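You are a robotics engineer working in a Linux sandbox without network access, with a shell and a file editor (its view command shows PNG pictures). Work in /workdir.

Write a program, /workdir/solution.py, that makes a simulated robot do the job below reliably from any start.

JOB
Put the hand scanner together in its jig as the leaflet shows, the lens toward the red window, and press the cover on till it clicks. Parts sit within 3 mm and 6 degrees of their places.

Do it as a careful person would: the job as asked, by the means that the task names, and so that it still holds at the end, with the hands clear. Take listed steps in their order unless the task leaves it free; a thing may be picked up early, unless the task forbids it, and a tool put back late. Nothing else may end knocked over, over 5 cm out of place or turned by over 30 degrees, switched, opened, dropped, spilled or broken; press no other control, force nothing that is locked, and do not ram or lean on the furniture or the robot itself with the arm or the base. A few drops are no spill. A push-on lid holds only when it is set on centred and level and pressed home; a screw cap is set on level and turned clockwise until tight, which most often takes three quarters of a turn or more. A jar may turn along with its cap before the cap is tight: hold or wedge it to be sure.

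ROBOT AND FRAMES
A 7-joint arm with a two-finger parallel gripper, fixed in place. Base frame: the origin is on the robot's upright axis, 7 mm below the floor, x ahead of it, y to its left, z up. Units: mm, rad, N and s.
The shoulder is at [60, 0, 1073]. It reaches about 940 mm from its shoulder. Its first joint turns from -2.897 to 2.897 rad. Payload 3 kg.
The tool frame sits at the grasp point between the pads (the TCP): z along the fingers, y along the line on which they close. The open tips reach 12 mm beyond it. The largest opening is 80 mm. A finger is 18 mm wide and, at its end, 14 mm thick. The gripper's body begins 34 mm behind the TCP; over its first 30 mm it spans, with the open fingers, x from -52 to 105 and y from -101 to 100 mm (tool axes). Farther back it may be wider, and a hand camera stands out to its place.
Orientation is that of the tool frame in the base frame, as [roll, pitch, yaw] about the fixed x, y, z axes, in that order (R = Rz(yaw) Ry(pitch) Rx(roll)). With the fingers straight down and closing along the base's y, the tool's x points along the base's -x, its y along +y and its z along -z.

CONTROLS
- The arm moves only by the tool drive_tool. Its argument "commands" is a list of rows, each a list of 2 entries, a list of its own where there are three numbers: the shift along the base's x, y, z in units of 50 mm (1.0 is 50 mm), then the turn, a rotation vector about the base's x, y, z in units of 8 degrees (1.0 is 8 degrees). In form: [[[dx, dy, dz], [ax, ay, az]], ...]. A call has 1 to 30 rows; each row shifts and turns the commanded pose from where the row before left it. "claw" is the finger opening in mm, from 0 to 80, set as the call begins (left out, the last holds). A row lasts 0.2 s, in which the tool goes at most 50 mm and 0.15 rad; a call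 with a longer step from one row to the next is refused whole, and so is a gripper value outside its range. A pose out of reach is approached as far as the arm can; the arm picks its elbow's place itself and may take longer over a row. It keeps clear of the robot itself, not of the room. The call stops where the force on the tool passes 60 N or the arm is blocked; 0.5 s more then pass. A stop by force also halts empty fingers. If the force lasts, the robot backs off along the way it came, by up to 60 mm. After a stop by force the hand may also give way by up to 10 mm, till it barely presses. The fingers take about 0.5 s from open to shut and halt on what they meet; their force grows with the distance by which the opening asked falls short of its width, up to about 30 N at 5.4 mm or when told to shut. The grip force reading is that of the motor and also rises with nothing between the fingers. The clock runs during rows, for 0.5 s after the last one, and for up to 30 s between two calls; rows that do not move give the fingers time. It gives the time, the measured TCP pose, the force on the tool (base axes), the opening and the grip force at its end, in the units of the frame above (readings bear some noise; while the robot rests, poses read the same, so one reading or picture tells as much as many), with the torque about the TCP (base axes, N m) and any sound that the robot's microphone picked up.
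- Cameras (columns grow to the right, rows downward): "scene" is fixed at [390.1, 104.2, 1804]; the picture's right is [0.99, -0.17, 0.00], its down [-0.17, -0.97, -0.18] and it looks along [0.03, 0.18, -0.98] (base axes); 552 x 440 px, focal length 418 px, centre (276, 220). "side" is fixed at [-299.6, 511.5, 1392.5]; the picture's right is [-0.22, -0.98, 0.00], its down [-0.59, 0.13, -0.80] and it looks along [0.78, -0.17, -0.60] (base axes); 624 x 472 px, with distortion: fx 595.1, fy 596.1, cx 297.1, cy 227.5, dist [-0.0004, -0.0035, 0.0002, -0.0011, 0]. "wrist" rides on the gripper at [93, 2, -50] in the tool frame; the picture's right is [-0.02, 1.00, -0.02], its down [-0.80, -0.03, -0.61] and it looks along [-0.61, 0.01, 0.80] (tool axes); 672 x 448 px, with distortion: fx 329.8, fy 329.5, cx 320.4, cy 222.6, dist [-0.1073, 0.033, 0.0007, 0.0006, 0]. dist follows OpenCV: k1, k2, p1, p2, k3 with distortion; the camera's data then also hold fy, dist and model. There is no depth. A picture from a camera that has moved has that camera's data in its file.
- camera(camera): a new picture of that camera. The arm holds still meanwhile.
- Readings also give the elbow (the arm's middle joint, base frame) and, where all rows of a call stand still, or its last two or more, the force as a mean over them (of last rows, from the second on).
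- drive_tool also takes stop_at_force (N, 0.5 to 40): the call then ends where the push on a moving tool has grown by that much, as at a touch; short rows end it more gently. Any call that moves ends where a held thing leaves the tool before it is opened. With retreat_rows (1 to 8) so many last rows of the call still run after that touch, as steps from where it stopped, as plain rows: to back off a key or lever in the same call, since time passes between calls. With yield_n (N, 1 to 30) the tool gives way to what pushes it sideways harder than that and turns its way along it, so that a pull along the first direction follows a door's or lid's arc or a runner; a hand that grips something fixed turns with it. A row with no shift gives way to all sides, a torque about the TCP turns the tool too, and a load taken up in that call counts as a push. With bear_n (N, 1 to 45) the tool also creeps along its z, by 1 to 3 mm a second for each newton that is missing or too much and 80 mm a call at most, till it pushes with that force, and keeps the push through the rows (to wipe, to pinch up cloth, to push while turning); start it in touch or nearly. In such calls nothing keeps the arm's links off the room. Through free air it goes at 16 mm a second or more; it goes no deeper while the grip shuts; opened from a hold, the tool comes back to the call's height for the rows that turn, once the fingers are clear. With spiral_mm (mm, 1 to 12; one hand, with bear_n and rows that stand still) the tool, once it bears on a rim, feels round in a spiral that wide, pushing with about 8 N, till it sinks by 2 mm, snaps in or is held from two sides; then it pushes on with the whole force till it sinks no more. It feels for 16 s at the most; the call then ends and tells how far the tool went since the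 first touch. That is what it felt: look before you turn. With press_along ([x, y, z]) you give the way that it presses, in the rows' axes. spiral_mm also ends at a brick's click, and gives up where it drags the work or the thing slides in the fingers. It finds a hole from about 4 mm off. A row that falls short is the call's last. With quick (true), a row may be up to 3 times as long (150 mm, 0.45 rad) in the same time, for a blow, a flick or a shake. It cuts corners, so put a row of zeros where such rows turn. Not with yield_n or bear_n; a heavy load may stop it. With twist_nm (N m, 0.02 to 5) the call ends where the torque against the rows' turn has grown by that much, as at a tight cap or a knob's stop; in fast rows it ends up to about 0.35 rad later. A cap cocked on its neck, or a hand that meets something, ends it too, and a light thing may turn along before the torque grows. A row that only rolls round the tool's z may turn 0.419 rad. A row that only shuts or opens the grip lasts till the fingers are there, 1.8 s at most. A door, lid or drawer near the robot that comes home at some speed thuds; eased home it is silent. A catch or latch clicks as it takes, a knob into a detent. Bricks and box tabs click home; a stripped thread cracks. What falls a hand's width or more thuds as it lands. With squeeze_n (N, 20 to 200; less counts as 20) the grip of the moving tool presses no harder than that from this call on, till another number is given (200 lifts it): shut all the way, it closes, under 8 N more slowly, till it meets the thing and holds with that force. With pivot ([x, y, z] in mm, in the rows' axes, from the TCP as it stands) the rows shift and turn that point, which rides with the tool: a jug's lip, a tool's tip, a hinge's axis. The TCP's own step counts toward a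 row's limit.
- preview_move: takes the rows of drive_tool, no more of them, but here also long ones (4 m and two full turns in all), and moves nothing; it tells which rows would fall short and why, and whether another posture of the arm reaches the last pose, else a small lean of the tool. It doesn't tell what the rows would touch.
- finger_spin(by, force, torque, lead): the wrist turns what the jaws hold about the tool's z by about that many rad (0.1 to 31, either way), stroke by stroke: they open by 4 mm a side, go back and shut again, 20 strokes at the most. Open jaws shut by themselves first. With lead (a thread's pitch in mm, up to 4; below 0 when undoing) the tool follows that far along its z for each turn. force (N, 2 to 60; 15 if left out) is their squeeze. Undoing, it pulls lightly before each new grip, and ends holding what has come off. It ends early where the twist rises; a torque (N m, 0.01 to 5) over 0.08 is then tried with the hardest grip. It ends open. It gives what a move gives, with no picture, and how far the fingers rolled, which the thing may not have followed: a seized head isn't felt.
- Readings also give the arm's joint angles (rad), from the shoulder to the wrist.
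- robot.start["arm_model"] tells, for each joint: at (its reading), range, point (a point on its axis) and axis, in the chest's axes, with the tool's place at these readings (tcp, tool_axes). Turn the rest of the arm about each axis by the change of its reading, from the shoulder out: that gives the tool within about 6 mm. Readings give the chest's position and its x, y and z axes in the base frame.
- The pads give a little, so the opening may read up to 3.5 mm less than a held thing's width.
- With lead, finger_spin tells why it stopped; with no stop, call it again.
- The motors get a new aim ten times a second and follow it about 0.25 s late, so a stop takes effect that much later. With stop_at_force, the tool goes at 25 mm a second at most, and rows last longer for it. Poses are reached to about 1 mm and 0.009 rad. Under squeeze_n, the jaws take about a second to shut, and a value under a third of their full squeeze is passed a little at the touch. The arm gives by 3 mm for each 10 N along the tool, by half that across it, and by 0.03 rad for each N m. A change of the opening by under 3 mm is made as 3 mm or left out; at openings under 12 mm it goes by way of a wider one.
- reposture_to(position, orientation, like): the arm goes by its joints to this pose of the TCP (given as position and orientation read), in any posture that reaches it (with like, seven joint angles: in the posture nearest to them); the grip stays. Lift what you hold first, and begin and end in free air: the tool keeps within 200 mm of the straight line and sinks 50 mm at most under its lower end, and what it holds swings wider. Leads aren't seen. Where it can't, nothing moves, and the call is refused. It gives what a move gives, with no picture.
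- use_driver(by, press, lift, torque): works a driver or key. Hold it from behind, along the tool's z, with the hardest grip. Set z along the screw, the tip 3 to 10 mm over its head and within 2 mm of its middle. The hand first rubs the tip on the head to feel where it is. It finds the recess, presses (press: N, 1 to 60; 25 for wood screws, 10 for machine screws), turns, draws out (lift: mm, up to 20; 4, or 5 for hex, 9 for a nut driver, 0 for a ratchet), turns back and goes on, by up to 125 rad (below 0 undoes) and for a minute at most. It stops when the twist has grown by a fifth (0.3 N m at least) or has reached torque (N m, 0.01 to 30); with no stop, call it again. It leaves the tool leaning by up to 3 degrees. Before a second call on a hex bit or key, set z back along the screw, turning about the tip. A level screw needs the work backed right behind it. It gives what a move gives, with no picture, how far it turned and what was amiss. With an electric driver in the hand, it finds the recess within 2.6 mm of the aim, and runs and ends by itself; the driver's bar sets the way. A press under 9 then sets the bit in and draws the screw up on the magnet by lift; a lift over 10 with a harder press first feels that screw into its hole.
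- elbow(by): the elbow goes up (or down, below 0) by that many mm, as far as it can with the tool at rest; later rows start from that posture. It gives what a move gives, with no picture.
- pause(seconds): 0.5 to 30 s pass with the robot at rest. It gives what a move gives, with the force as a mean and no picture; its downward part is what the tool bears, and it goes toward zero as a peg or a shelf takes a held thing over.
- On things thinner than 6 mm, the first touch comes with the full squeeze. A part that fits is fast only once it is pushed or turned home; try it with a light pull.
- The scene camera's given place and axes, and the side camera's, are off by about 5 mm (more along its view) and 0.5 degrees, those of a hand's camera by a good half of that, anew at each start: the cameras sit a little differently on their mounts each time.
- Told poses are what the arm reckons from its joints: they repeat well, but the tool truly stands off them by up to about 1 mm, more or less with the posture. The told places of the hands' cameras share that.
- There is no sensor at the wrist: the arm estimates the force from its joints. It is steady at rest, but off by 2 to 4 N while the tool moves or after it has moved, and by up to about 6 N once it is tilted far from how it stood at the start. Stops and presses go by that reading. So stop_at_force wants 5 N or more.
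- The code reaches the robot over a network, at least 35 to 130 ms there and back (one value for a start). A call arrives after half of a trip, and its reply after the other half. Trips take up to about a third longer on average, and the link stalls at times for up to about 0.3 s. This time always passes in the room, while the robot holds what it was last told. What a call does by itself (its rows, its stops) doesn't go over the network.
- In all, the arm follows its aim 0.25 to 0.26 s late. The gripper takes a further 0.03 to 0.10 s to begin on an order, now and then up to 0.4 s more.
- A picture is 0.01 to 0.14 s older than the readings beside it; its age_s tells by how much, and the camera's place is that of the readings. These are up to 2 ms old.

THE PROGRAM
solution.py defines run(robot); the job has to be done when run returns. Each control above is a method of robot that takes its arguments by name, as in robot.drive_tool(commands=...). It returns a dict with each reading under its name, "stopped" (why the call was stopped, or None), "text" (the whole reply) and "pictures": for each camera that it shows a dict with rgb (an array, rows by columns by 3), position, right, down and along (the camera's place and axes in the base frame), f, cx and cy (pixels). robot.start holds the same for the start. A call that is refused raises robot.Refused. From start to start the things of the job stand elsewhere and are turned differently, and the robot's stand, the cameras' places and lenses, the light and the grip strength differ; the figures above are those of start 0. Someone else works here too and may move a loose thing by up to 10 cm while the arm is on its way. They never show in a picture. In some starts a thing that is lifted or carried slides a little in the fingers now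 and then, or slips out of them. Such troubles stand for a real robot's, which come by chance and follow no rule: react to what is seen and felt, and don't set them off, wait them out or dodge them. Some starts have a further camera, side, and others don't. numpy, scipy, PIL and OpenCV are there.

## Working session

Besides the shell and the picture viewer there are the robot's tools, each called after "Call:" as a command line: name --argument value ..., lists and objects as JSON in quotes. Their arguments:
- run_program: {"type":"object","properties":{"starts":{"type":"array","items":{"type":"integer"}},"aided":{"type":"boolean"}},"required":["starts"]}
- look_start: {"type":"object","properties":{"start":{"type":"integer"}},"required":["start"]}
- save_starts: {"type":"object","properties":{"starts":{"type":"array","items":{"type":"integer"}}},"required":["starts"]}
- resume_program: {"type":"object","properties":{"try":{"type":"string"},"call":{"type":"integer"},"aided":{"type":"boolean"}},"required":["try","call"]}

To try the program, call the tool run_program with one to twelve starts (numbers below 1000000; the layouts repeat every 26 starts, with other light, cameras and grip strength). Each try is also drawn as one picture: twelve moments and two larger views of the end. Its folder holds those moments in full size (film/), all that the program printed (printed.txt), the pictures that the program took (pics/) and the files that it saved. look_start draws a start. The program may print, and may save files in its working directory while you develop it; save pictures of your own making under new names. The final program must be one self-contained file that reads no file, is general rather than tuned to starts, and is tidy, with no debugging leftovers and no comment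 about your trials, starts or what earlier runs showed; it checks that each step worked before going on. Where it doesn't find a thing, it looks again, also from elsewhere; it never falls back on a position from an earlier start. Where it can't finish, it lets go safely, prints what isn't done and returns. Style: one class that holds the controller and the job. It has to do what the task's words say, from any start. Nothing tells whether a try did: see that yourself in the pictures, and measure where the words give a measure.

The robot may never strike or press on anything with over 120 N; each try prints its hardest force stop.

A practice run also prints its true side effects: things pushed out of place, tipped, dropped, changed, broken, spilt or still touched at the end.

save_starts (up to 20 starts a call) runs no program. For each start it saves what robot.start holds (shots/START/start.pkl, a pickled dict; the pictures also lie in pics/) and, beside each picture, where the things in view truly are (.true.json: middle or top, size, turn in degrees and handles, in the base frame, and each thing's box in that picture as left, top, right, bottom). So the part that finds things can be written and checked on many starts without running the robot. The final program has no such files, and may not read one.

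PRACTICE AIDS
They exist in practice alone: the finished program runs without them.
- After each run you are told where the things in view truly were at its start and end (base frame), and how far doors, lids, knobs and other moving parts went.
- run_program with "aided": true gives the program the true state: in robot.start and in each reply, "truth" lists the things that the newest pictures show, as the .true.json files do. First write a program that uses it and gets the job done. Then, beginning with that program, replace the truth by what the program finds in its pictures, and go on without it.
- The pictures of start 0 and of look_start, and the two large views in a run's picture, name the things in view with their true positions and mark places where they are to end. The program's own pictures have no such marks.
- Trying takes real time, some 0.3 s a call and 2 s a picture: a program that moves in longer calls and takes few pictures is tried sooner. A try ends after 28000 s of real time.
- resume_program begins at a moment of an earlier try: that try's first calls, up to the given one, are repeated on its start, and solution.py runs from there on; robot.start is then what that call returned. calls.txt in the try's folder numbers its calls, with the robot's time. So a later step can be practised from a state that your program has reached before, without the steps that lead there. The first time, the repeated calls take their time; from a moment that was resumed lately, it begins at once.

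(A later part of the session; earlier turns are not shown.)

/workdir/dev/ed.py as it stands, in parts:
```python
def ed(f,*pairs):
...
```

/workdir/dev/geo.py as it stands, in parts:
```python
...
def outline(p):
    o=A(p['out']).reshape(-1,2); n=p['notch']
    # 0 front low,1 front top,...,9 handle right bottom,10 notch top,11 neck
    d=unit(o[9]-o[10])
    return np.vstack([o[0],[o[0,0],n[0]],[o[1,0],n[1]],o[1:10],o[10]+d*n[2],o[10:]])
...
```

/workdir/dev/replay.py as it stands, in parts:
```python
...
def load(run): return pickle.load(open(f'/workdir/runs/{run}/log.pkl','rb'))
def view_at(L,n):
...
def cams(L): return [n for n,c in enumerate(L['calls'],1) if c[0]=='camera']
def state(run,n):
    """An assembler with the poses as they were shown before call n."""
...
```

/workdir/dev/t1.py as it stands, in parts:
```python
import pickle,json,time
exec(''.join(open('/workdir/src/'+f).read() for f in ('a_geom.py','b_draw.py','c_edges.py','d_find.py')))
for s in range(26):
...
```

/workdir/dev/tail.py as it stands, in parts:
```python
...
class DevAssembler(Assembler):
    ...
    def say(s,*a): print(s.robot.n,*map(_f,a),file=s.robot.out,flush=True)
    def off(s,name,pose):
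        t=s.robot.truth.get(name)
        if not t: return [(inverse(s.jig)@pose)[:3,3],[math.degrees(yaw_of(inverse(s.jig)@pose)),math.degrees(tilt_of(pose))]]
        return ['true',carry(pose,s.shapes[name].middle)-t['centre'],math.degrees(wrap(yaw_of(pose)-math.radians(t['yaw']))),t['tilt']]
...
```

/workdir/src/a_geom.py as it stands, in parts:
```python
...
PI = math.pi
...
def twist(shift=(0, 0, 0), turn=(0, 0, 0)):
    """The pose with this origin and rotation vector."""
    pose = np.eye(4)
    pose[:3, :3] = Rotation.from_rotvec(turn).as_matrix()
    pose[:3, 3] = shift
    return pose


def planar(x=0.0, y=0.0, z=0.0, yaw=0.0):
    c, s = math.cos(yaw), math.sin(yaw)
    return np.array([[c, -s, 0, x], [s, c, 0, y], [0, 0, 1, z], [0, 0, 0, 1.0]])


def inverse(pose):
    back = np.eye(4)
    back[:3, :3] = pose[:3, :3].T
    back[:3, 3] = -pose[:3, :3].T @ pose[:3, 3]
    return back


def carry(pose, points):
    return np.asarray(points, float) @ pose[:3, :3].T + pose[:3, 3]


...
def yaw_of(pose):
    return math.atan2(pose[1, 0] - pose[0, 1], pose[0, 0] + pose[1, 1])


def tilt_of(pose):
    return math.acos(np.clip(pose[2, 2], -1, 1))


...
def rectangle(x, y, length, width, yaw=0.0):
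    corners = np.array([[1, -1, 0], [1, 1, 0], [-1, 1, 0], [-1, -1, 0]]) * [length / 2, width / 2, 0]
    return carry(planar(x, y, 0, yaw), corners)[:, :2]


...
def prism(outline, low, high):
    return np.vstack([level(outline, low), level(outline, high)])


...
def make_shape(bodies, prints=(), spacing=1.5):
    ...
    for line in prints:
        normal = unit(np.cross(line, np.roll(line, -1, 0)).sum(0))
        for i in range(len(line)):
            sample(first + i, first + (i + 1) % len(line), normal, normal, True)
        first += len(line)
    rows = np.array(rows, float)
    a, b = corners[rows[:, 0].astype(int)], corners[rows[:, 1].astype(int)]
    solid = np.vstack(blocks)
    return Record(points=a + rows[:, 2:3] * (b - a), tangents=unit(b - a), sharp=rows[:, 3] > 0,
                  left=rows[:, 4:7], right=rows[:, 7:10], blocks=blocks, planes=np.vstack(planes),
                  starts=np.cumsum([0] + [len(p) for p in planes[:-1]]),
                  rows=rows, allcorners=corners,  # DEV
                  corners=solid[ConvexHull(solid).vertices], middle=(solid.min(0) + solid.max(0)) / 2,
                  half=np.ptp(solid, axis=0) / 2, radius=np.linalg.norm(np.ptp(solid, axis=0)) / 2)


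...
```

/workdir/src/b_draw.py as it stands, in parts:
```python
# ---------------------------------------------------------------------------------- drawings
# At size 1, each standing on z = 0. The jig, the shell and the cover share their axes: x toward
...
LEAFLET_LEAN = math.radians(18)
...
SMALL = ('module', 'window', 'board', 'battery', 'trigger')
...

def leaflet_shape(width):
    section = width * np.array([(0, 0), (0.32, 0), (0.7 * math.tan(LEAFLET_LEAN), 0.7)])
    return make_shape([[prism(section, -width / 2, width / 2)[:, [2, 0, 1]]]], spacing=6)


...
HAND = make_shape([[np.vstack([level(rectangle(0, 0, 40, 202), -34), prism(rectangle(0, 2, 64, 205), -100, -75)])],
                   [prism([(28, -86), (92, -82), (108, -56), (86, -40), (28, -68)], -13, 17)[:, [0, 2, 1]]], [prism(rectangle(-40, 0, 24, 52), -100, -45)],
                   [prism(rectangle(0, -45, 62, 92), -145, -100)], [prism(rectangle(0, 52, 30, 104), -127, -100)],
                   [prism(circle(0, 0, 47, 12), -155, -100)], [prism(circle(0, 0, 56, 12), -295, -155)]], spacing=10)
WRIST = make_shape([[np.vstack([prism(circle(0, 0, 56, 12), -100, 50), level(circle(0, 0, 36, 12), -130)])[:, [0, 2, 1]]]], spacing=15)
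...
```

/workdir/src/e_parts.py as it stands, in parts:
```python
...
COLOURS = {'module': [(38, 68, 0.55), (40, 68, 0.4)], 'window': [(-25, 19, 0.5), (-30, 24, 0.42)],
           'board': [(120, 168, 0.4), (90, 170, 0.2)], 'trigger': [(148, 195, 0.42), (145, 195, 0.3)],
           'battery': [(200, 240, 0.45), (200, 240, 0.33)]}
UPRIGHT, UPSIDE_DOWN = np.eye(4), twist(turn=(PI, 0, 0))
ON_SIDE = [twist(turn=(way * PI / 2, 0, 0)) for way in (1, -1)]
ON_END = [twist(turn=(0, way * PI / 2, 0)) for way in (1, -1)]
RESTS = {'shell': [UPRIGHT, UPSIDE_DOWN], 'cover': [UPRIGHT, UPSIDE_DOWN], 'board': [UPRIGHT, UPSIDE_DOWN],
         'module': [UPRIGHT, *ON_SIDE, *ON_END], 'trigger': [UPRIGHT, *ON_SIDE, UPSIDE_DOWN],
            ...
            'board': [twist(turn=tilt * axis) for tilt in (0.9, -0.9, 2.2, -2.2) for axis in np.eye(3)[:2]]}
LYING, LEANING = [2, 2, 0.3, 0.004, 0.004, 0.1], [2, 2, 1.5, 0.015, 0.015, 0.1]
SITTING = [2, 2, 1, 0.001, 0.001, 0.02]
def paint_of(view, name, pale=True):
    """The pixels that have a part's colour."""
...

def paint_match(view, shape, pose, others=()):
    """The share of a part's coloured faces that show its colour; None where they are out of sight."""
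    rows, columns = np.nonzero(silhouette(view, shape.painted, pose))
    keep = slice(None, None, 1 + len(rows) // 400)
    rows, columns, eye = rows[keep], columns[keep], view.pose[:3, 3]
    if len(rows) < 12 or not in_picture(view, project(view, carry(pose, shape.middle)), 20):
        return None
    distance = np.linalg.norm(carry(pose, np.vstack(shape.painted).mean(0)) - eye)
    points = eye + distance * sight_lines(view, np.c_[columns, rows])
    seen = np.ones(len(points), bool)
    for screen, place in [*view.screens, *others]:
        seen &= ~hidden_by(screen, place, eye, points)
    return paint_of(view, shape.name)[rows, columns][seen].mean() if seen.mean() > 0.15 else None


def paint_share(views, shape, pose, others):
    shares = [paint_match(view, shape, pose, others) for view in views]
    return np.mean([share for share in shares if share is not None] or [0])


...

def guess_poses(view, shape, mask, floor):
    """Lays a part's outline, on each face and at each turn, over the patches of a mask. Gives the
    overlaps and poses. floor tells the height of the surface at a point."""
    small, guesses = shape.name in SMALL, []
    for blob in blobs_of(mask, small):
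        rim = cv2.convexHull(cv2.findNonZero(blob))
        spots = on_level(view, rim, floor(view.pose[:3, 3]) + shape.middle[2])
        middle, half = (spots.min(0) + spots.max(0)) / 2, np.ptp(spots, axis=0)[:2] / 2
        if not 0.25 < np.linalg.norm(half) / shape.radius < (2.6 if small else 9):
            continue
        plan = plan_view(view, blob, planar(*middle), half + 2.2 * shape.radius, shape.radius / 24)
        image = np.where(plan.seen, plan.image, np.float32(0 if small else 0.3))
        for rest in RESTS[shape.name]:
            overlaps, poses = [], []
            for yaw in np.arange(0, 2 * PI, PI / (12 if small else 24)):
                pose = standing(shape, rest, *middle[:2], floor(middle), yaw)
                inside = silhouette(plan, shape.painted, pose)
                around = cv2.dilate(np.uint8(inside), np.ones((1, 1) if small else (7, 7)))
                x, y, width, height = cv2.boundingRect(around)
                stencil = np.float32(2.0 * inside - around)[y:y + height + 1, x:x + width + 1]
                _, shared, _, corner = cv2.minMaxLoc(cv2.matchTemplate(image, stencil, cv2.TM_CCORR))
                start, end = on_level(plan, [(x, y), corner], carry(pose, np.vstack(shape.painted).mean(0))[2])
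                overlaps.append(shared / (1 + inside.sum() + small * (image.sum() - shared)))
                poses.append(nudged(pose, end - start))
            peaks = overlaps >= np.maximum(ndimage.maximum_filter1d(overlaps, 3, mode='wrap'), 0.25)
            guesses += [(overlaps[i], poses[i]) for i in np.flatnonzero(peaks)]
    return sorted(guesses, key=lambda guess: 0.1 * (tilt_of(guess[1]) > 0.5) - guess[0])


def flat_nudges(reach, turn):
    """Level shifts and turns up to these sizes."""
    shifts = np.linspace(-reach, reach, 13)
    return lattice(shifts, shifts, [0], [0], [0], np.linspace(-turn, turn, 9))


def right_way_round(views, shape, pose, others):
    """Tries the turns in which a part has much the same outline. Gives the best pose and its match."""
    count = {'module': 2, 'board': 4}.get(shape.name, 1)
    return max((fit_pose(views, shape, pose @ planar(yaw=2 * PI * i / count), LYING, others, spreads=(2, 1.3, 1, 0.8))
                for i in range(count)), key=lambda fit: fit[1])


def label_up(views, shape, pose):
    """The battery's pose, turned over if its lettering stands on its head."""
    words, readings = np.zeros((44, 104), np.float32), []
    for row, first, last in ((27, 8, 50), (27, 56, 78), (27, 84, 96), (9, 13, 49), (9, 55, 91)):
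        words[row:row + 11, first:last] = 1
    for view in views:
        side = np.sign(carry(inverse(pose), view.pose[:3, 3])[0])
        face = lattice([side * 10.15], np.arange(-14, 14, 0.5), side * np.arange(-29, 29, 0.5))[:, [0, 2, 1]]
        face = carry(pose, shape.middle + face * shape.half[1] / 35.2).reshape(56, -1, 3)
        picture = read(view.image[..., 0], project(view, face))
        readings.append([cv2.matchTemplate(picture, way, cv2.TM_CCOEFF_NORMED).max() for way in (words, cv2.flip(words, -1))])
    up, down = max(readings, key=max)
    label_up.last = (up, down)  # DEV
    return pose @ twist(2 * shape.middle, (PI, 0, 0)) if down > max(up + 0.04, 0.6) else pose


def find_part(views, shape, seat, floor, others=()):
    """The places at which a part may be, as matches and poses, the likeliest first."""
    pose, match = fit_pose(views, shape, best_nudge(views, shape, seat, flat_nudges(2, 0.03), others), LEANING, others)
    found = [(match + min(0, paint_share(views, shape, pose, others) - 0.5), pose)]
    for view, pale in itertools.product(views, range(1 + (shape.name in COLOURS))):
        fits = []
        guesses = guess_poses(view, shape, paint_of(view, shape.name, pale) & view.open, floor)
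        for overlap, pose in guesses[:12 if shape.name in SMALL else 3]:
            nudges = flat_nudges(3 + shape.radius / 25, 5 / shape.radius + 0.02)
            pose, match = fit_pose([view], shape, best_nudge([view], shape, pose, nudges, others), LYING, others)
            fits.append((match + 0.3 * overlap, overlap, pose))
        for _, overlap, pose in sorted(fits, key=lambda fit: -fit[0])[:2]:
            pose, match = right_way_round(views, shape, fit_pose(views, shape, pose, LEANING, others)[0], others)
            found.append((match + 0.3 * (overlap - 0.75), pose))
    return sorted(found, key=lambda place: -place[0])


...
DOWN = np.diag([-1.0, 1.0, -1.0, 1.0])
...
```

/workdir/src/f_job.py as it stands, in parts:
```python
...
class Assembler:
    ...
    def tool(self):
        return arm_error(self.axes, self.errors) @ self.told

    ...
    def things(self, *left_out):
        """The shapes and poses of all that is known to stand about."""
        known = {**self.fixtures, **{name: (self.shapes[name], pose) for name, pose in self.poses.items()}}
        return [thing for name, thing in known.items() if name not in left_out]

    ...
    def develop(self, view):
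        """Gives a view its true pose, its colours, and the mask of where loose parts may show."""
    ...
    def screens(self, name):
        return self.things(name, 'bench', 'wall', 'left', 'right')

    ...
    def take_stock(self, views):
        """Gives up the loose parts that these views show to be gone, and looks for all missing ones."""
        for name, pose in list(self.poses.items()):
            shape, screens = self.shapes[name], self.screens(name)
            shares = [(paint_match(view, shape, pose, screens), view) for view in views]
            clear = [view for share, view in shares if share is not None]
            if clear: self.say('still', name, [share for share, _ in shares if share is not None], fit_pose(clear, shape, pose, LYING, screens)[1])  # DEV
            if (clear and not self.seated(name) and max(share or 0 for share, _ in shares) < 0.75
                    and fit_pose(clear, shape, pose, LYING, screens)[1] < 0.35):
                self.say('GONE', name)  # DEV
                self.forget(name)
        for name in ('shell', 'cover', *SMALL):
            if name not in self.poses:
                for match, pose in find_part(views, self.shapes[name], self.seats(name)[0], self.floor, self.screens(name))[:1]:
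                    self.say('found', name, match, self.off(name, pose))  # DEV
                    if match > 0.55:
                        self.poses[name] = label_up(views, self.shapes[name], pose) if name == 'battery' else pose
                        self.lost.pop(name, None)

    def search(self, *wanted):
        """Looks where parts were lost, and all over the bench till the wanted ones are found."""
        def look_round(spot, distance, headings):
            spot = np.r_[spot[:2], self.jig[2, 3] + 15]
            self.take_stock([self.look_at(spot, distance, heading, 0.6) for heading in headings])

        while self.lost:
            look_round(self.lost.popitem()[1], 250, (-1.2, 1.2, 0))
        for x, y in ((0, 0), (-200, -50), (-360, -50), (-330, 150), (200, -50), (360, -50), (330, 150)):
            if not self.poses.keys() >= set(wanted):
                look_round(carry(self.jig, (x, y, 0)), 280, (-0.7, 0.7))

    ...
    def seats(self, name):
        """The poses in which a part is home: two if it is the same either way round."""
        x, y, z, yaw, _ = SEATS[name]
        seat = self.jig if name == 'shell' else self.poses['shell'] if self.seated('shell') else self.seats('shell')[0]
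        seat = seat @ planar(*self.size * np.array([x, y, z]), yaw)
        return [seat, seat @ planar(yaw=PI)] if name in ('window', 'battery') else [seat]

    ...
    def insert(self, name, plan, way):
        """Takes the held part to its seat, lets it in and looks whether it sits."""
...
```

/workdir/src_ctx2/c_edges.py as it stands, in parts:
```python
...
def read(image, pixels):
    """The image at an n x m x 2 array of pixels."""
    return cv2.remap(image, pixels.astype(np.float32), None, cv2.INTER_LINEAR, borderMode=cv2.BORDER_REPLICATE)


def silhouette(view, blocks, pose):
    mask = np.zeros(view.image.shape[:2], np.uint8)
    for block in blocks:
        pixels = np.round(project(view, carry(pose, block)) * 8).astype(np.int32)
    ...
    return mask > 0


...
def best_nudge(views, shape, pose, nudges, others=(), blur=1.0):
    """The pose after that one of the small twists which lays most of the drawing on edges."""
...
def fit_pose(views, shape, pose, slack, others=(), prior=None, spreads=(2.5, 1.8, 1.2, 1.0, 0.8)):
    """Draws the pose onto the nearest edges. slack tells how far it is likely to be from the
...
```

```bash
cd /workdir; ls runs | tr '\n' ' '; cat dev/see.py; grep -n "TROUBLE\|PLAN\|aside" runs/019_start11/say.txt | head -20; du -sh runs; df -h . | tail -1
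```

```text
003_start21 004_start21 005_start22 007_start10 008_start0 008_start1 008_start10 008_start11 008_start2 008_start3 008_start4 008_start5 008_start6 008_start7 008_start8 008_start9 009_start0 010_start0 011_start0 012_start0 012_start1 013_start1 014_start1 014_start2 014_start3 014_start4 015_start1 016_start10 016_start5 016_start6 016_start7 016_start8 016_start9 017_start11 017_start12 017_start13 017_start14 017_start15 017_start16 017_start17 017_start18 018_start11 018_start19 018_start20 018_start21 018_start22 018_start23 018_start24 018_start25 018_start8 019_start11 019_start19 019_start20 019_start21 019_start22 019_start23 019_start25 019_start7 019_start8 # see.py RUN [first last] [full]: overlays of the fits
import sys,pickle,glob,cv2,numpy as np
sys.path.insert(0,'/workdir'); from mont import mont
L=pickle.load(open(glob.glob(f'/workdir/runs/{sys.argv[1]}/log.pkl')[0],'rb')); a,b=(map(int,sys.argv[2:4]) if len(sys.argv)>3 else (0,9999)); ims=[]
gam=lambda im:(255*(im/255.)**.6).astype(np.uint8)
if 'full' in sys.argv:
    for n,(c,k,o) in enumerate(L['calls'],1):
        if c=='camera' and a<=n<=b:
            im=gam(o['pictures'][k['camera']]['rgb'][:,:,::-1]).copy(); cv2.putText(im,str(n),(5,20),0,.7,(0,0,255),2); ims.append(im)
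    mont(ims,min(3,len(ims)),'/workdir/v/a.png',.8 if len(ims)>2 else 1)
else:
  S=[x for x in L['shown'] if a<=x[0]<=b and (len(sys.argv)<5 or x[1] in sys.argv[4:])]; cols=min(len(S),4 if len(S)<=8 else 6); W=min(1560//cols,480)
  for n,name,pose,px in S:
    im=gam(L['calls'][n-1][2]['pictures']['wrist']['rgb'][:,:,::-1])
    if not len(px): continue
    lo=np.maximum(px.min(0)-20,0).astype(int); hi=(px.max(0)+20).astype(int); im=im[lo[1]:hi[1],lo[0]:hi[0]]; z=W/max(im.shape[:2])
    im=cv2.resize(im,None,fx=z,fy=z,interpolation=cv2.INTER_CUBIC)
    for q in (px-lo+.5)*z-.5: cv2.circle(im,tuple(np.round(q*8).astype(int).tolist()),4,(0,0,255),-1,cv2.LINE_AA,3)
    cv2.putText(im,f'{n} {name}',(3,14),0,.5,(255,0,0),1); ims.append(im)
  mont(ims,cols,'/workdir/v/a.png')
20:25 PLAN shell 0.45 44.48 62.48 0 [-24.6 6.0 16.5] 0.00 76.20
37:49 PLAN module 7.39 40.22 58.22 0 [2.7 0.1 43.0] 10.00 89.83
46:61 TROUBLE the module slipped out of the fingers
86:96 TROUBLE the module is nowhere to be seen
122:125 TROUBLE the module is nowhere to be seen
157:154 TROUBLE the module is nowhere to be seen
192:183 TROUBLE the module is nowhere to be seen
228:212 TROUBLE the module is nowhere to be seen
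264:241 TROUBLE the module is nowhere to be seen
300:270 TROUBLE the module is nowhere to be seen
335:299 TROUBLE the module is nowhere to be seen
371:328 TROUBLE the module is nowhere to be seen
4.3G	runs
/dev/vda        252G  5.8G   76G   8% /
```

```bash
cd /workdir; python3 dev/see.py 019_start11 61 69 full; sed -n 37,60p runs/019_start11/say.txt
```

```text
49 PLAN module 7.39 40.22 58.22 0 [2.7 0.1 43.0] 10.00 89.83
51 refit module 0.80 0.71 [0.5 0.3 -0.0] 0.57
53 refit module 0.77 0.78 [-0.3 -0.1 0.2] 0.36
53 still module [0.7 0.8] 0.79
53 still board [0.6 0.6] 0.82
56 refit module 0.76 0.73 [-0.6 -0.1 1.1] 0.25
57 grip 39.40 40.22 31.50 [-1.3 -0.2 1.8]
60 held module 0.79 0.67 [-0.2 -0.1 -0.1] [0.3 -0.2 0.1]
61   !! stopped in row 4: the held thing left the tool; the commanded pose is now the measured one
61 TROUBLE the module slipped out of the fingers
68 still window [0.8 0.5 0.9] 0.83
68 still board [0.6 0.7 0.7] 0.79
68 still shell [0.9] 0.64
68 found module -0.13 [true [-220.5 179.7 16.7] 6.4 90]
72 still cover [0.9 0.9] 0.77
72 still window [0.8] 0.67
72 still board [0.6] 0.60
72 still battery [0.8] 0.70
72 still shell [0.9 0.9] 0.63
72 found module -0.10 [true [-223.1 181.8 17.0] 11.8 90]
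76 still cover [0.9 0.9] 0.80
76 still window [0.8] 0.54
76 still battery [0.8 0.8] 0.81
76 still trigger [0.9 0.9] 0.82
```

View /workdir/v/a.png

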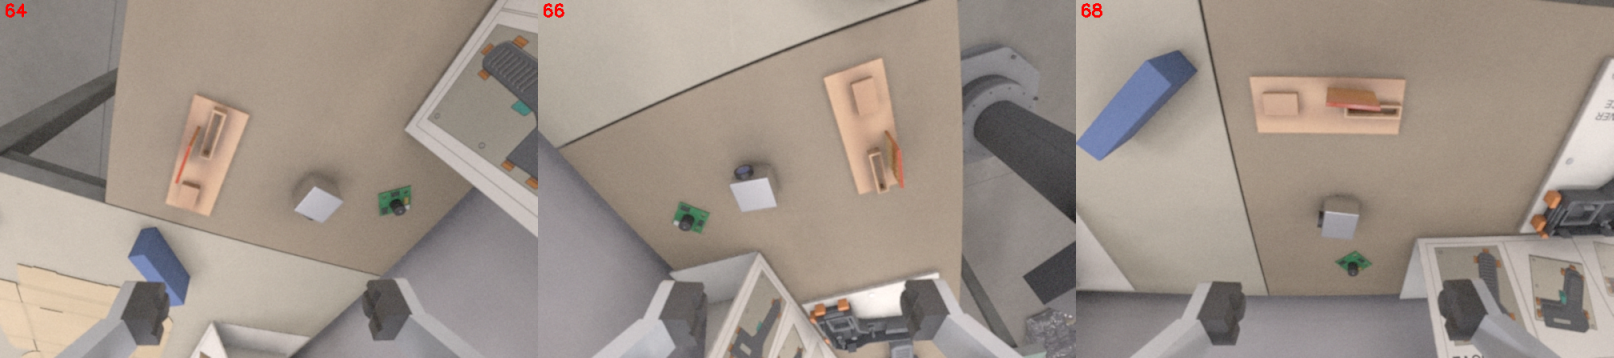

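```bash
cd /workdir; cat > dev/low.py <<'E'
# low.py NNN... : per run, lowest and median match of each part (refit / held / found)
import sys,glob,re,numpy as np
for n in sys.argv[1:]:
  for d in sorted(glob.glob(f'/workdir/runs/{n}_*')):
    try: T=open(d+'/say.txt').read()
    except: continue
    out=[d.split('/')[-1].replace('_start','_'),'cal',(re.findall(r'calibrated (\S+)',T) or ['-'])[-1]]
    for p in ('shell','cover','module','window','board','battery','trigger'):
        s=p[:3]
        for k in ('refit','held'):
            v=[float(x) for x in re.findall(rf' {k} {p} (\S+)',T)]
            s+=f' {min(v)*100:.0f}/{np.median(v)*100:.0f}' if v else ' -'
        out.append(s)
    print(*out)
E
python3 dev/low.py 017 019; python3 - <<'E'
import pickle
L=pickle.load(open('/workdir/runs/019_start7/log.pkl','rb'))
print([t for c in L['calls'] for t in c[2].get('truth') or () if 'window' in t['name']][0])
print([t for c in L['calls'] for t in c[2].get('truth') or () if 'window' in t['name']][-1])
E
```

```text
017_11 cal 0.75 she 43/68 56/57 cov - - mod 16/72 69/74 win 54/76 74/79 boa 63/78 55/59 bat 62/86 78/82 tri - -
017_12 cal 0.76 she 54/68 60/60 cov 67/74 72/72 mod 69/75 71/76 win 77/84 81/82 boa 72/84 55/62 bat 77/82 81/85 tri 74/80 74/77
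017_13 cal 0.81 she 54/76 55/57 cov 75/77 84/85 mod 79/84 79/82 win 82/85 87/88 boa 81/86 69/82 bat 80/88 78/86 tri 68/80 73/74
017_14 cal 0.79 she 63/70 63/64 cov 73/76 81/81 mod 74/83 79/81 win 68/80 69/84 boa 79/86 62/66 bat 78/88 81/86 tri 75/84 67/72
017_15 cal 0.80 she 60/76 60/60 cov 77/79 80/80 mod 80/83 83/84 win 82/86 79/81 boa 82/85 67/71 bat 83/87 86/88 tri 73/81 74/75
017_16 cal 0.78 she 53/70 54/55 cov 73/76 79/80 mod 69/84 75/85 win 71/82 69/76 boa 70/81 65/71 bat 84/89 84/85 tri 76/84 46/49
017_17 cal 0.78 she 59/72 59/60 cov 74/77 80/82 mod 70/76 77/82 win 78/82 82/88 boa 69/86 59/68 bat 83/85 83/86 tri 71/82 69/74
017_18 cal 0.78 she 50/71 47/51 cov - - mod 76/79 77/82 win 60/82 82/84 boa 74/82 64/68 bat 13/88 75/84 tri 75/79 75/75
019_11 cal 0.75 she 48/68 51/52 cov - - mod 76/77 79/79 win - - boa - - bat - - tri - -
019_19 cal 0.76 she 59/72 50/56 cov 71/74 77/77 mod 61/78 74/82 win 78/85 79/83 boa 76/82 56/62 bat 80/86 79/84 tri 74/80 74/75
019_20 cal 0.80 she 54/75 55/56 cov 3/76 78/78 mod 76/83 81/88 win 86/88 74/80 boa 84/87 73/78 bat 82/89 85/86 tri 79/84 80/80
019_21 cal 0.77 she 50/70 35/53 cov - - mod 70/75 74/78 win 82/87 79/86 boa 78/79 63/68 bat 80/86 77/84 tri 26/76 62/74
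019_22 cal 0.74 she 56/69 60/60 cov 70/74 79/80 mod 74/79 76/78 win 79/81 78/82 boa 76/84 59/68 bat 83/90 82/84 tri 76/83 74/75
019_23 cal 0.78 she 59/71 62/64 cov 75/77 40/42 mod 2/82 80/86 win 78/80 83/87 boa 75/83 59/62 bat 82/87 82/86 tri 77/82 74/76
019_25 cal 0.74 she 56/68 71/72 cov 67/73 76/76 mod 69/76 70/74 win 73/80 80/82 boa 74/79 46/53 bat 85/86 75/86 tri 74/82 72/74
019_7 cal 0.79 she 66/77 65/66 cov - - mod 79/81 81/84 win 6/88 34/87 boa - - bat - - tri - -
019_8 cal 0.77 she 53/70 53/55 cov 72/76 76/76 mod 57/80 64/79 win 80/84 74/81 boa 77/83 56/63 bat 82/86 74/82 tri 76/79 74/76
{'name': 'red scanner window', 'centre': [516.0, 28.0, 767.0], 'size': [3.0, 37.0, 37.0], 'yaw': 35.0, 'tilt': 0, 'foot_top_z': [749.0, 786.0]}
{'name': 'red scanner window', 'centre': [502.0, 154.0, 746.0], 'size': [3.0, 37.0, 37.0], 'yaw': 176.0, 'tilt': 90, 'foot_top_z': [745.0, 748.0]}
```

```bash
cd /workdir; grep -n "cover\|TROUBLE\|trigger\|!!" runs/019_start23/say.txt | grep -v "still" | tail -75 | cut -c1-170
```

```text
8:22 found trigger 0.92 [true [0.0 0.9 0.8] 0.5 0]
14:25 at cover [true [-0.5 0.1 0.6] -0.0 0]
19:25 at trigger [true [-0.0 0.7 0.6] 0.5 0]
38:55 TROUBLE the module is not where it was
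134:207 PLAN trigger 6.94 19.90 25.90 0 [17.6 -6.0 27.6] 0.00 166.16
135:209 refit trigger 0.82 0.92 [0.0 0.1 0.0] 0.25
136:211 refit trigger 0.85 0.93 [0.2 -0.1 0.5] 0.63
140:213 TROUBLE the hand met something on its way to the trigger
141:214 PLAN trigger 8.20 19.90 25.90 0 [17.6 -6.0 27.6] 0.00 -13.84
142:216 refit trigger 0.84 0.91 [-0.8 0.1 -0.0] 0.55
143:218 refit trigger 0.87 0.95 [0.4 0.3 -0.8] 0.25
147:220 TROUBLE the hand met something on its way to the trigger
148:221 PLAN trigger 8.31 31.70 49.70 0 [9.8 -0.5 25.6] 0.00 83.44
149:223 refit trigger 0.87 0.94 [0.1 0.1 0.0] 0.28
150:225 refit trigger 0.85 0.95 [-0.1 -0.1 0.1] 0.56
158:228 refit trigger 0.79 0.96 [-0.1 -0.1 0.3] 0.97
160:232 held trigger 0.77 0.98 [-0.1 -0.6 -0.3] [-0.2 -0.8 0.0]
161:234 held trigger 0.75 0.98 [0.4 0.2 -0.2] [-0.4 0.4 -0.1]
163:236 held trigger 0.76 0.99 [-0.1 -0.0 -0.2] [0.1 -0.5 0.0]
167:239 held trigger 0.76 0.98 [-0.0 0.1 0.0] [0.2 0.1 0.1]
168:245 refit trigger 0.79 0.98 [-0.0 -0.4 -0.8] 2.02
169:245 sits trigger [[-0.5 0.0 0.4]] 2.34 True [true [-0.0 0.8 1.1] -0.1 4]
175:249 refit trigger 0.82 0.96 [-0.3 0.1 0.1] 3.15
176:249 PLAN cover 1.91 40.51 58.51 0 [-27.2 -14.2 16.3] 0.00 76.21
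177:251 refit cover 0.77 0.93 [1.1 0.3 -0.0] 0.11
178:253 refit cover 0.77 0.95 [-0.1 -0.1 0.3] 0.15
186:256 refit cover 0.79 0.99 [-0.0 -0.0 0.0] 0.16
188:260 held cover 0.79 0.99 [-0.0 0.8 0.0] [0.1 -0.1 0.5]
189:261   !! stopped in row 4: the held thing left the tool; the commanded pose is now the measured one
190:261 TROUBLE the cover slipped out of the fingers
197:268 found cover 0.88 [true [0.2 1.1 0.6] 0.2 0]
203:272 refit trigger 0.82 0.97 [0.0 0.4 -0.0] 3.62
204:272 PLAN cover 2.75 40.51 58.51 0 [-27.2 -14.2 22.3] 0.00 76.20
205:274 refit cover 0.78 0.95 [-0.1 -0.2 0.0] 0.16
206:276 refit cover 0.77 0.95 [-0.2 0.2 0.4] 0.25
213:279 refit cover 0.78 0.96 [0.1 0.1 -0.2] 0.11
215:283 held cover 0.80 0.97 [-0.1 1.8 -0.1] [-0.2 -0.0 -1.5]
216:285 held cover 0.40 0.95 [0.1 -1.4 5.4] [-1.2 -0.1 -0.3]
218:287 held cover 0.42 0.94 [-0.1 0.5 0.1] [-0.4 0.1 -0.4]
222:293 held cover 0.43 0.94 [0.1 -0.0 -0.1] [0.0 -0.1 0.0]
225:297 held cover 0.42 0.95 [-0.2 -0.0 0.0] [0.0 -0.2 -0.0]
228:301 held cover 0.42 0.93 [0.2 0.1 -0.1] [-0.2 -0.0 -0.0]
231:307 held cover 0.41 0.95 [-0.1 -0.1 0.0] [0.2 0.0 0.0]
234:312 held cover 0.42 0.93 [-0.2 -0.1 0.1] [0.1 -0.1 0.0]
237:316 held cover 0.41 0.94 [-0.2 -0.0 0.1] [-0.0 -0.1 -0.0]
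240:322 held cover 0.41 0.92 [0.1 0.1 -0.0] [-0.1 -0.0 -0.0]
241:322 TROUBLE the cover does not go in
242:324   !! stopped in row 13: the held thing left the tool; the commanded pose is now the measured one
243:324 TROUBLE the cover slipped out of the fingers
249:330 found cover 0.88 [true [-0.5 0.5 0.7] -0.2 0]
255:334 refit trigger 0.82 0.95 [-1.0 -1.1 -0.1] 3.79
256:334 PLAN trigger 4.89 19.90 37.90 0 [17.6 -6.0 27.6] 0.00 165.67
257:336 refit trigger 0.77 0.97 [0.0 -0.2 0.1] 3.80
258:338 refit trigger 0.78 0.99 [0.3 -0.4 1.1] 4.47
266:341 refit trigger 0.78 0.99 [0.0 0.6 -0.6] 4.96
268:345 held trigger 0.74 0.94 [0.7 -0.6 -0.2] [0.8 1.2 -0.3]
269:347 held trigger 0.79 0.95 [-0.7 0.1 -0.1] [-0.5 -1.7 -0.4]
271:349 held trigger 0.77 0.98 [0.2 0.0 0.0] [-0.1 0.2 0.1]
275:352 held trigger 0.77 0.97 [0.0 0.1 -0.1] [-0.2 -0.1 0.0]
276:358 refit trigger 0.78 0.98 [-0.3 -0.2 -0.9] 2.01
277:358 sits trigger [[-0.5 0.4 0.0]] 2.18 True [true [-0.9 0.4 1.1] -0.0 4]
283:362 refit trigger 0.82 0.97 [-0.1 0.6 -0.4] 3.07
284:362 PLAN cover 1.91 40.51 58.51 0 [-27.2 -14.2 16.3] 0.00 76.24
285:364 refit cover 0.78 0.95 [0.3 -0.1 -0.0] 0.16
286:366 refit cover 0.77 0.95 [-0.2 0.1 0.2] 0.16
290:369 refit cover 0.77 0.99 [-0.0 0.1 0.0] 0.15
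292:373 held cover 0.80 0.98 [0.1 1.0 -0.1] [-0.1 -0.1 0.3]
293:375 held cover 0.79 0.99 [0.0 -0.0 -0.0] [0.0 0.0 0.0]
295:377 held cover 0.79 1.00 [-0.0 -0.0 -0.0] [0.1 -0.0 -0.0]
300:382 held cover 0.78 0.99 [-0.0 -0.0 -0.0] [0.0 -0.0 0.0]
301:388 refit cover 0.76 0.92 [0.1 -0.2 -0.1] 0.14
302:388 sits cover [[0.5 0.6 1.6]] 0.27 True [true [-0.3 0.6 0.5] 0.3 0]
303:399   !! heard: snap
305:404 refit cover 0.75 0.93 [-0.3 -0.2 -1.2] 0.14
306:404 sits cover [[0.4 0.3 0.4]] 0.39 True [true [-0.5 0.4 0.2] 0.2 0]
```

```bash
cd /workdir/dev; cat > t20.py <<'E'
from replay import *
L=load('019_start23')
for n in (212,213,219,220):
    c=L['calls'][n-1]; o=c[2]; print(n,{k:v for k,v in c[1].items() if k!='commands'},len(c[1]['commands']),o['stopped'],o['position'],o['contact_force'],o['joint angles'])
for n in (211,283,285,287):
    v=view_at(L,n); t=v.truth['cover' if n>211 else 'trigger']; print(n,carry(inverse(v.tool),t['centre']),t['yaw'],t['tilt'],t['foot_top_z'],math.degrees(yaw_of(v.tool@DOWN)))
print((inverse(L['jig'])@L['first']['trigger'])[:3,3],(inverse(L['jig'])@L['fixtures']['leaflet'][1])[:3,3],L['fixtures']['leaflet'][0].half)
E
python3 t20.py; python3 see.py 019_start23 209 218 full
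```

```text
212 {'claw': 25.903594939544046} 3 None [621.4, 184.1, 800.5] [0.5, 0.6, -0.8] [0.567, 0.578, -0.243, 2.042, 0.244, 0.555, -3.475]
213 {'stop_at_force': 6} 9 stopped in row 8: the force on the tool changed by as much as was asked; the commanded pose now lies on the row's line, as far along as the tool got [621.4, 184.2, 773.8] [-0.2, 0.1, 1.6] [0.496, 0.632, -0.169, 2.026, 0.201, 0.506, -3.447]
219 {'claw': 25.903594939544046} 3 None [621.5, 184.5, 798.4] [-0.6, 0.1, 0.8] [0.983, 0.714, -0.661, 2.007, 0.717, 0.667, -0.632]
220 {'stop_at_force': 6} 8 stopped in row 7: the force on the tool changed by as much as was asked; the commanded pose now lies on the row's line, as far along as the tool got [622.3, 184.5, 773.3] [-5.5, -1.8, 11.9] [0.942, 0.761, -0.613, 1.984, 0.749, 0.634, -0.651]
211 [-5.7  0.7 67.1] 27.0 0 [741.0, 765.0] -151.99649291461316
283 [-20.2 -22.8  11.5] -57.0 0 [779.0, 802.0] 17.548437999185538
285 [-19.5 -22.9  14.4] -55.0 5 [828.0, 865.0] 21.03859707792605
287 [-19.1 -23.6  14. ] -55.0 5 [785.0, 823.0] 20.672294284652768
[233.7  -1.8  -0.1] [ 10.9 104.8  -0. ] [209.   66.9 146.3]
```

View /workdir/v/a.png

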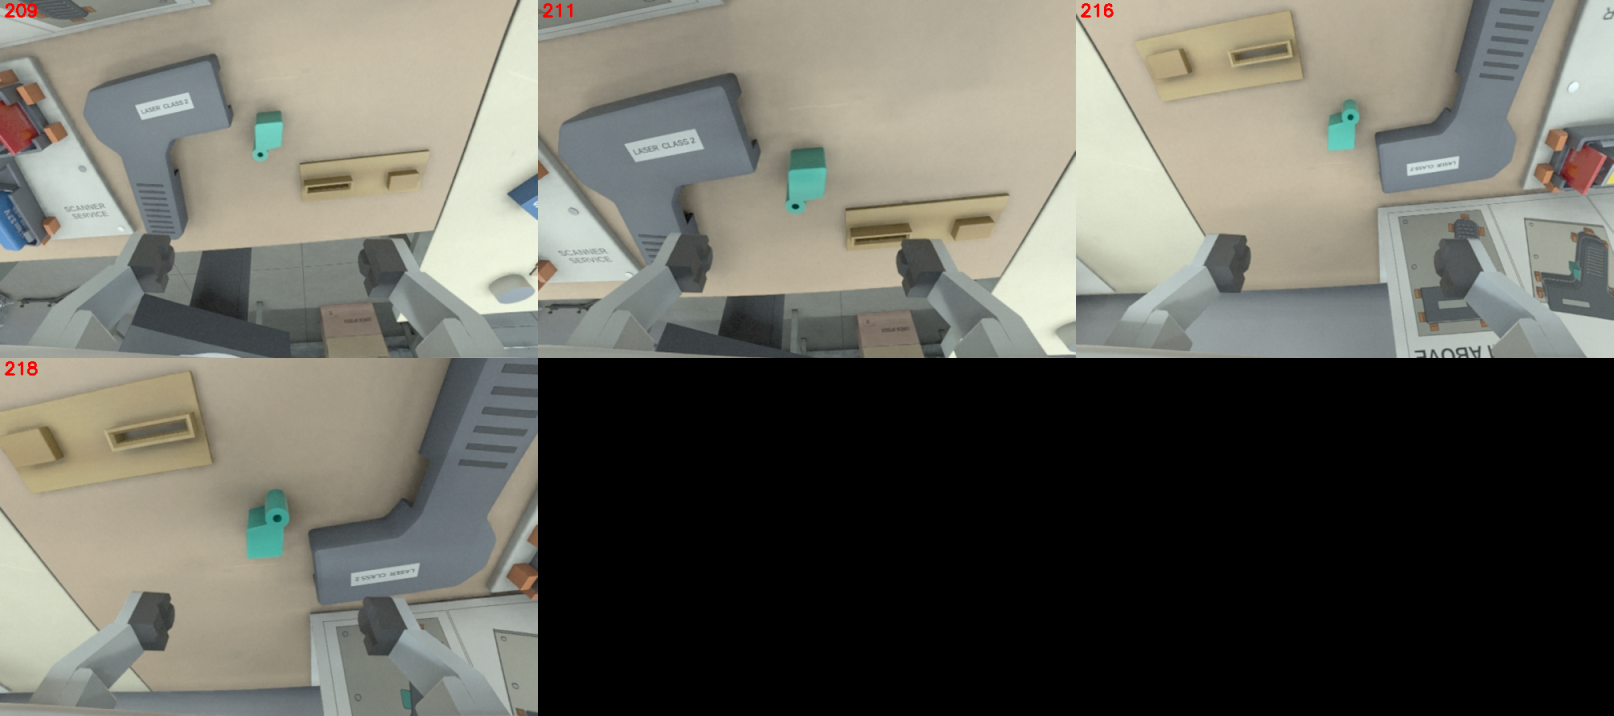

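```bash
cd /workdir/dev; cat slips.py; for n in 014 016 017 019; do python3 slips.py $n; done
```

```text
from replay import *
import glob
for r in sorted(glob.glob(f'/workdir/runs/{sys.argv[1]}_start*')):
    if 'left the tool' not in open(r+'/say.txt').read(): continue
    L=load(os.path.basename(r)); J=inverse(L['jig']); g=None
    for n,(c,k,o) in enumerate(L['calls'],1):
        if c!='drive_tool': continue
        if k.get('claw')==0 and o['grip_width']>1: g=o
        if 'left the tool' in (o['stopped'] or ''):
            name=[x[1] for x in L['shown'] if x[0]<n and x[1]!='shell' or x[0]<min(n,45)][-1]
            t=[t for c in L['calls'][n:n+14] for t in c[2].get('truth') or () if NAMES.get(t['name'])==name]
            print(os.path.basename(r),n,name,'dt',round(o['time_s']-g['time_s'],1),'from',carry(J,g['position']).round(),'at',carry(J,o['position']).round(),'->',(carry(J,t[-1]['centre']).round(),t[-1]['tilt']) if t else '')
014_start3 145 board dt 6.5 from [207.   6.  19.] at [94. 28. 86.] -> (array([101.,  15.,   8.]), 0)
014_start3 168 board dt 1.7 from [101.  13.  16.] at [101.  13.  51.] -> (array([100.,  13.,   8.]), 0)
016_start10 142 battery dt 3.9 from [-347.  -15.   39.] at [-252.  -22.   92.] -> (array([-296.,  -30.,    9.]), 90)
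016_start10 268 trigger dt 4.8 from [-385.   54.   29.] at [-102.   19.  109.] -> (array([-162.,   65.,   12.]), 0)
016_start10 317 cover dt 3.7 from [198. -41.  27.] at [198. -42. 128.] -> (array([166., -21.,  12.]), 0)
017_start16 63 module dt 12.0 from [-119.  -47.   32.] at [ 28.  54. 110.] -> (array([26., 56., 28.]), 0)
017_start16 166 battery dt 3.8 from [-421.  182.   34.] at [-422.   71.   96.] -> (array([-427.,  126.,   18.]), 0)
019_start11 61 module dt 3.8 from [306.  94.  43.] at [305.  15. 110.] -> (array([315.,  69.,  13.]), 90)
019_start19 136 board dt 3.9 from [405. 150.  19.] at [405.  97.  77.] -> (array([404., 131.,   8.]), 0)
019_start19 156 board dt 8.5 from [407. 133.  16.] at [111. -19. 113.] -> (array([143., -20.,   8.]), 0)
019_start19 280 cover dt 3.9 from [-130.  -11.   25.] at [-131.  -10.  125.] -> (array([-155.,    4.,   12.]), 0)
019_start21 111 module dt 5.1 from [-293.   18.   36.] at [-130.   42.   97.] -> (array([-161.,   40.,   20.]), 0)
019_start21 251 trigger dt 4.1 from [405.  -4.  30.] at [369.  -3.  74.] -> (array([372.,  31.,  13.]), 90)
019_start21 270 trigger dt 9.0 from [369.  27.  30.] at [-157.   22.   62.] -> (array([-177.,  -86.,   14.]), 180)
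019_start21 316 trigger dt 5.4 from [-151.  -53.   15.] at [-163.  -57.   43.] -> (array([-171.,  -59.,   14.]), 180)
019_start23 261 cover dt 3.8 from [131. -27.  16.] at [112. -27. 113.] -> (array([137., -48.,  10.]), 0)
019_start23 324 cover dt 44.6 from [108. -58.  23.] at [-330.   -6.   57.] -> (array([-292.,   -0.,   10.]), 0)
019_start25 66 module dt 7.9 from [-286.  -20.   34.] at [29. 57. 69.] -> (array([28., 59., 29.]), 0)
019_start7 87 window dt 2.1 from [290. -67.  44.] at [290. -67.  82.] -> (array([295., -81.,   4.]), 98)
```

```bash
cd /workdir; cat > /tmp/e1.py <<'E'
import sys; sys.path.insert(0,'dev')
from ed import ed
ed('b_draw.py',
'''[:, [0, 2, 1]]], [prism(rectangle(-40, 0, 24, 52), -100, -45)],
''','''[:, [0, 2, 1]]],
                   [prism(rectangle(-40, 0, 24, 52), -100, -45)],
''')
ed('e_parts.py',
("RESTS = {","LYING, LEANING"),
'''ON_FLANK = [ON_SIDE[0] @ planar(yaw=math.radians(yaw)) for yaw in (0, -175, -97, 45)]
# The ways in which a part may lie, and those in which it may be set down on its way to upright.
RESTS = {**dict.fromkeys(('shell', 'cover'), [UPRIGHT, UPSIDE_DOWN]), 'window': [UPRIGHT, ON_END[0]],
         'module': [UPRIGHT, *ON_SIDE, *ON_END, UPSIDE_DOWN], 'trigger': [UPRIGHT, *ON_FLANK, UPSIDE_DOWN],
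         'battery': [UPRIGHT, ON_END[0], ON_SIDE[0]],
         'board': [UPRIGHT, UPSIDE_DOWN, *(twist(turn=turn) for turn in ((2.11, 0, 0), (-2.3, 0, 0), (0, 2.26, 0), (0, -2.26, 0)))]}
HALF_WAY = {**dict.fromkeys(('shell', 'cover'), ON_SIDE), **dict.fromkeys(('module', 'battery'), ON_SIDE + ON_END),
            'window': [], 'trigger': ON_FLANK[:3],
            'board': [twist(turn=tilt * axis) for tilt in (0.9, -0.9) for axis in np.eye(3)[:2]] + RESTS['board'][2:]}
''',
'''def paint_match(view''','''def standing_out(view, others):
    """The pixels that differ from the surface about them, and show none of the known things."""
    around = cv2.medianBlur(np.uint8(view.image), 151)
    mask = np.abs(np.log((view.image + 15) / (around + 15.0))).max(2) > 0.25
    for shape, pose in others:
        mask &= ~ndimage.binary_dilation(silhouette(view, shape.blocks[shape.name in ('jig', 'tray'):], pose), iterations=3)
    return mask


def paint_match(view''',
'def guess_poses(view, shape, mask, floor):','def guess_poses(view, shape, blocks, mask, floor):',
'''Lays a part's outline, on each face and at each turn, over the patches of a mask. Gives the
    overlaps and poses. floor tells the height of the surface at a point."""''',
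'''Lays the outline of some blocks of a part, on each face and at each turn, over the patches of
    a mask. Gives the overlaps and poses. floor tells the height of the surface at a point."""''',
'silhouette(plan, shape.painted, pose)','silhouette(plan, blocks, pose)',
'carry(pose, np.vstack(shape.painted).mean(0))[2])','carry(pose, np.vstack(blocks).mean(0))[2])',
("def right_way_round","def label_up"),
'''def turned_about(pose, point, *turns):
    """The pose after some turns about a point and axes of its own."""
    for turn in turns:
        pose = pose @ twist(point, turn) @ twist(-point)
    return pose


def right_way_round(views, shape, pose, others):
    """Tries the turns in which a part has much the same outline. Gives the best pose and its match."""
    rolls, spins = {'module': (4, 2), 'board': (1, 4)}.get(shape.name, (1, 1))
    poses = [turned_about(pose, shape.blocks[0].mean(0), (0, 2 * PI * roll / rolls, 0), (0, 0, 2 * PI * spin / spins))
             for roll in range(rolls) for spin in range(spins)]
    return max((fit_pose(views, shape, pose, LEANING, others, spreads=(2, 1.3, 1, 0.8)) for pose in poses),
               key=lambda fit: fit[1])


''',
'pose @ twist(2 * shape.middle, (PI, 0, 0)) if','turned_about(pose, shape.middle, (PI, 0, 0)) if',
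("def find_part","# ------------"),
'''def find_part(views, shape, seat, floor, others, by_colour=True):
    """The likeliest place of a part, as its match and pose."""
    pose, match = fit_pose(views, shape, best_nudge(views, shape, seat, flat_nudges(2, 0.03), others), LEANING, others)
    found = [(match + min(0, paint_share(views, shape, pose, others) - 0.5), pose)]
    for view, pale in itertools.product(views, range(1 + (by_colour and shape.name in COLOURS))):
        blocks, mask = (shape.painted, paint_of(view, shape.name, pale)) if by_colour else (shape.blocks, standing_out(view, others))
        fits = []
        for overlap, pose in guess_poses(view, shape, blocks, mask & view.open, floor)[:16 if shape.name in SMALL else 3]:
            nudges = flat_nudges((3 if by_colour else 6) + shape.radius / 25, 5 / shape.radius + 0.02)
            pose, match = fit_pose([view], shape, best_nudge([view], shape, pose, nudges, others), LYING, others)
            fits.append((match + 0.3 * overlap, overlap, pose))
        for _, overlap, pose in sorted(fits, key=lambda fit: -fit[0])[:2]:
            pose, match = right_way_round(views, shape, fit_pose(views, shape, pose, LEANING, others)[0], others)
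            found.append((match + 0.3 * (overlap - 0.75), pose))
    return max(found, key=lambda place: place[0])


''')
ed('b_draw.py',
'''def leaflet_shape(width):
    section = width * np.array([(0, 0), (0.32, 0), (0.7 * math.tan(LEAFLET_LEAN), 0.7)])
''','''def leaflet_shape(width):
    section = width * np.array([(0, 0), (0.32, 0), (0.7 * math.tan(LEAFLET_LEAN), 0.7)])
''')
ed('a_geom.py','return Record(points=a + rows',"return Record(name='', points=a + rows")
ed('f_job.py',
("        for name in ('shell', 'cover', *SMALL):","    def search"),
'''        for name, by_colour in (*itertools.product(('shell', 'cover', *SMALL), [True]), ('module', False)):
            if name not in self.poses:
                match, pose = find_part(views, self.shapes[name], self.seats(name)[0], self.floor, self.screens(name), by_colour)
                self.say('found', name, match, by_colour, self.off(name, pose))  # DEV
                if match > 0.55:
                    self.poses[name] = label_up(views, self.shapes[name], pose) if name == 'battery' else pose
                    self.lost.pop(name, None)

''')
E
python3 /tmp/e1.py; ./build.sh; grep -n "found trigger\|TROUBLE\|aside\|PLAN" runs/019_start21/say.txt | cut -c1-140
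```

```text
1691 solution.py
8:22 found trigger 0.88 [true [-0.5 -1.2 -0.7] 0.8 0]
20:25 PLAN shell 0.45 45.58 63.58 0 [-25.2 6.1 17.1] 0.00 76.20
29:38 TROUBLE the shell does not lie in the fingers as it should
33:50 PLAN shell 0.45 45.58 63.58 0 [-25.2 6.1 17.1] 0.00 76.20
42:61 TROUBLE the shell does not lie in the fingers as it should
46:73 PLAN shell 0.45 45.58 63.58 0 [-25.2 6.1 17.1] 0.00 76.20
62:99 PLAN module 1.09 41.22 59.22 0 [2.8 -3.0 34.1] 0.00 90.08
71:111 TROUBLE the module slipped out of the fingers
76:118 PLAN module 1.69 41.22 59.22 0 [2.8 -3.9 32.1] 10.00 90.09
93:143 PLAN window 5.29 2.97 20.97 9.90 [0.0 0.0 44.3] 0.00 90.26
114:169 PLAN board 5.09 14.47 32.47 0 [0.0 -0.5 18.9] 10.00 90.10
131:193 PLAN battery 1.58 20.12 38.12 0 [-0.0 -5.0 39.1] 0.00 -103.83
150:239 PLAN trigger 8.88 22.40 40.40 0 [26.3 -6.7 30.0] 30.00 -13.82
158:251 TROUBLE the trigger slipped out of the fingers
163:258 found trigger 0.92 [true [-0.1 -0.8 -0.5] -1.2 90]
164:258 aside trigger 10.45 [-168.2 19.7 18.5] 35.67 31.52
172:270 TROUBLE the trigger slipped out of the fingers
179:277 found trigger 0.88 [true [0.5 -0.8 0.2] 59.4 180]
180:277 aside trigger 16.11 [-178.6 -65.6 7.4] 22.40 30.13
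196:294 PLAN trigger 16.16 22.40 40.40 0 [30.7 -6.7 26.6] 40.00 166.17
198:297 TROUBLE the trigger is not where it was
204:304 found trigger 0.89 [true [0.8 -0.5 0.1] 0.4 90]
205:304 aside trigger 1.53 [-173.5 -39.9 18.5] 25.96 0.55
219:316 TROUBLE the trigger slipped out of the fingers
225:323 found trigger 0.91 [true [0.2 -1.1 -0.0] 87.6 180]
226:323 aside trigger 0.45 [-182.8 -58.0 27.1] 76 0.13
243:348 found trigger 0.91 [true [0.7 -0.4 -0.1] -121.8 180]
244:348 aside trigger 0.45 [-171.1 -65.7 27.3] 76 0.46
258:372 found trigger 0.91 [true [0.6 -1.0 0.1] 58.6 180]
259:372 aside trigger 16.64 [-178.6 -65.6 7.4] 22.40 29.94
270:391 PLAN trigger 16.05 22.40 40.40 0 [30.7 -6.7 26.6] 40.00 166.17
276:399 TROUBLE the trigger is not where it was
282:406 found trigger 0.51 [true [0.4 -1.3 1.9] 0.5 90]
289:410 found trigger 0.67 [true [193.7 -9.4 8.6] -136.3 90]
290:410 TROUBLE there is no way to take the trigger as it lies
```

```bash
cd /workdir/dev; export OMP_NUM_THREADS=1 OPENBLAS_NUM_THREADS=1; cat > fnd.py <<'E'
# fnd.py RUN:part:n1,n2,.. ... : find_part offline on recorded views
from replay import *
import time
for arg in sys.argv[1:]:
    run,name,ns=arg.split(':'); ns=list(map(int,ns.split(','))); a,L=state(run.replace('_','_start'),ns[-1])
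    a.poses={**L['first'],**a.poses}; a.poses.pop(name,None)
    for o,p in list(a.poses.items()):
        t=a.robot.truth.get(o)
        if t and np.linalg.norm(carry(p,a.shapes[o].middle)-t['centre'])>8: del a.poses[o]
    if len(ns)==1: ns=[n for n in cams(L) if n<=ns[0]][-3:]
    views=[a.develop(view_at(L,n)) for n in ns]
    for bc in (True,False):
        t=time.process_time(); m,p=find_part(views,a.shapes[name],a.seats(name)[0],a.floor,a.screens(name),bc)
        print(arg,bc,*map(solution._f,(m,a.off(name,p),math.degrees(tilt_of(p)),(inverse(a.jig)@p)[:3,3],time.process_time()-t)))
E
python3 fnd.py 019_11:module:68 019_21:trigger:258 019_21:trigger:277 019_21:trigger:304 019_21:trigger:406 019_21:trigger:408,410 019_11:module:70,72 019_11:module:74,76
```

```text
019_11:module:68 True -0.13 [true [-220.5 179.7 16.7] 6.4 90] 0.29 [28.3 58.8 11.2] 0.13Traceback (most recent call last):
  File "/workdir/dev/fnd.py", line 13, in <module>
    t=time.process_time(); m,p=find_part(views,a.shapes[name],a.seats(name)[0],a.floor,a.screens(name),bc)
                               ~~~~~~~~~^^^^^^^^^^^^^^^^^^^^^^^^^^^^^^^^^^^^^^^^^^^^^^^^^^^^^^^^^^^^^^^^^^
  File "/workdir/solution.py", line 825, in find_part
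    blocks, mask = (shape.painted, paint_of(view, shape.name, pale)) if by_colour else (shape.blocks, standing_out(view, others))
                                                                                                      ~~~~~~~~~~~~^^^^^^^^^^^^^^
  File "/workdir/solution.py", line 714, in standing_out
    mask &= ~ndimage.binary_dilation(silhouette(view, shape.blocks[shape.name in ('jig', 'tray'):], pose), iterations=3)
                                                                   ^^^^^^^^^^
AttributeError: 'types.SimpleNamespace' object has no attribute 'name'
```

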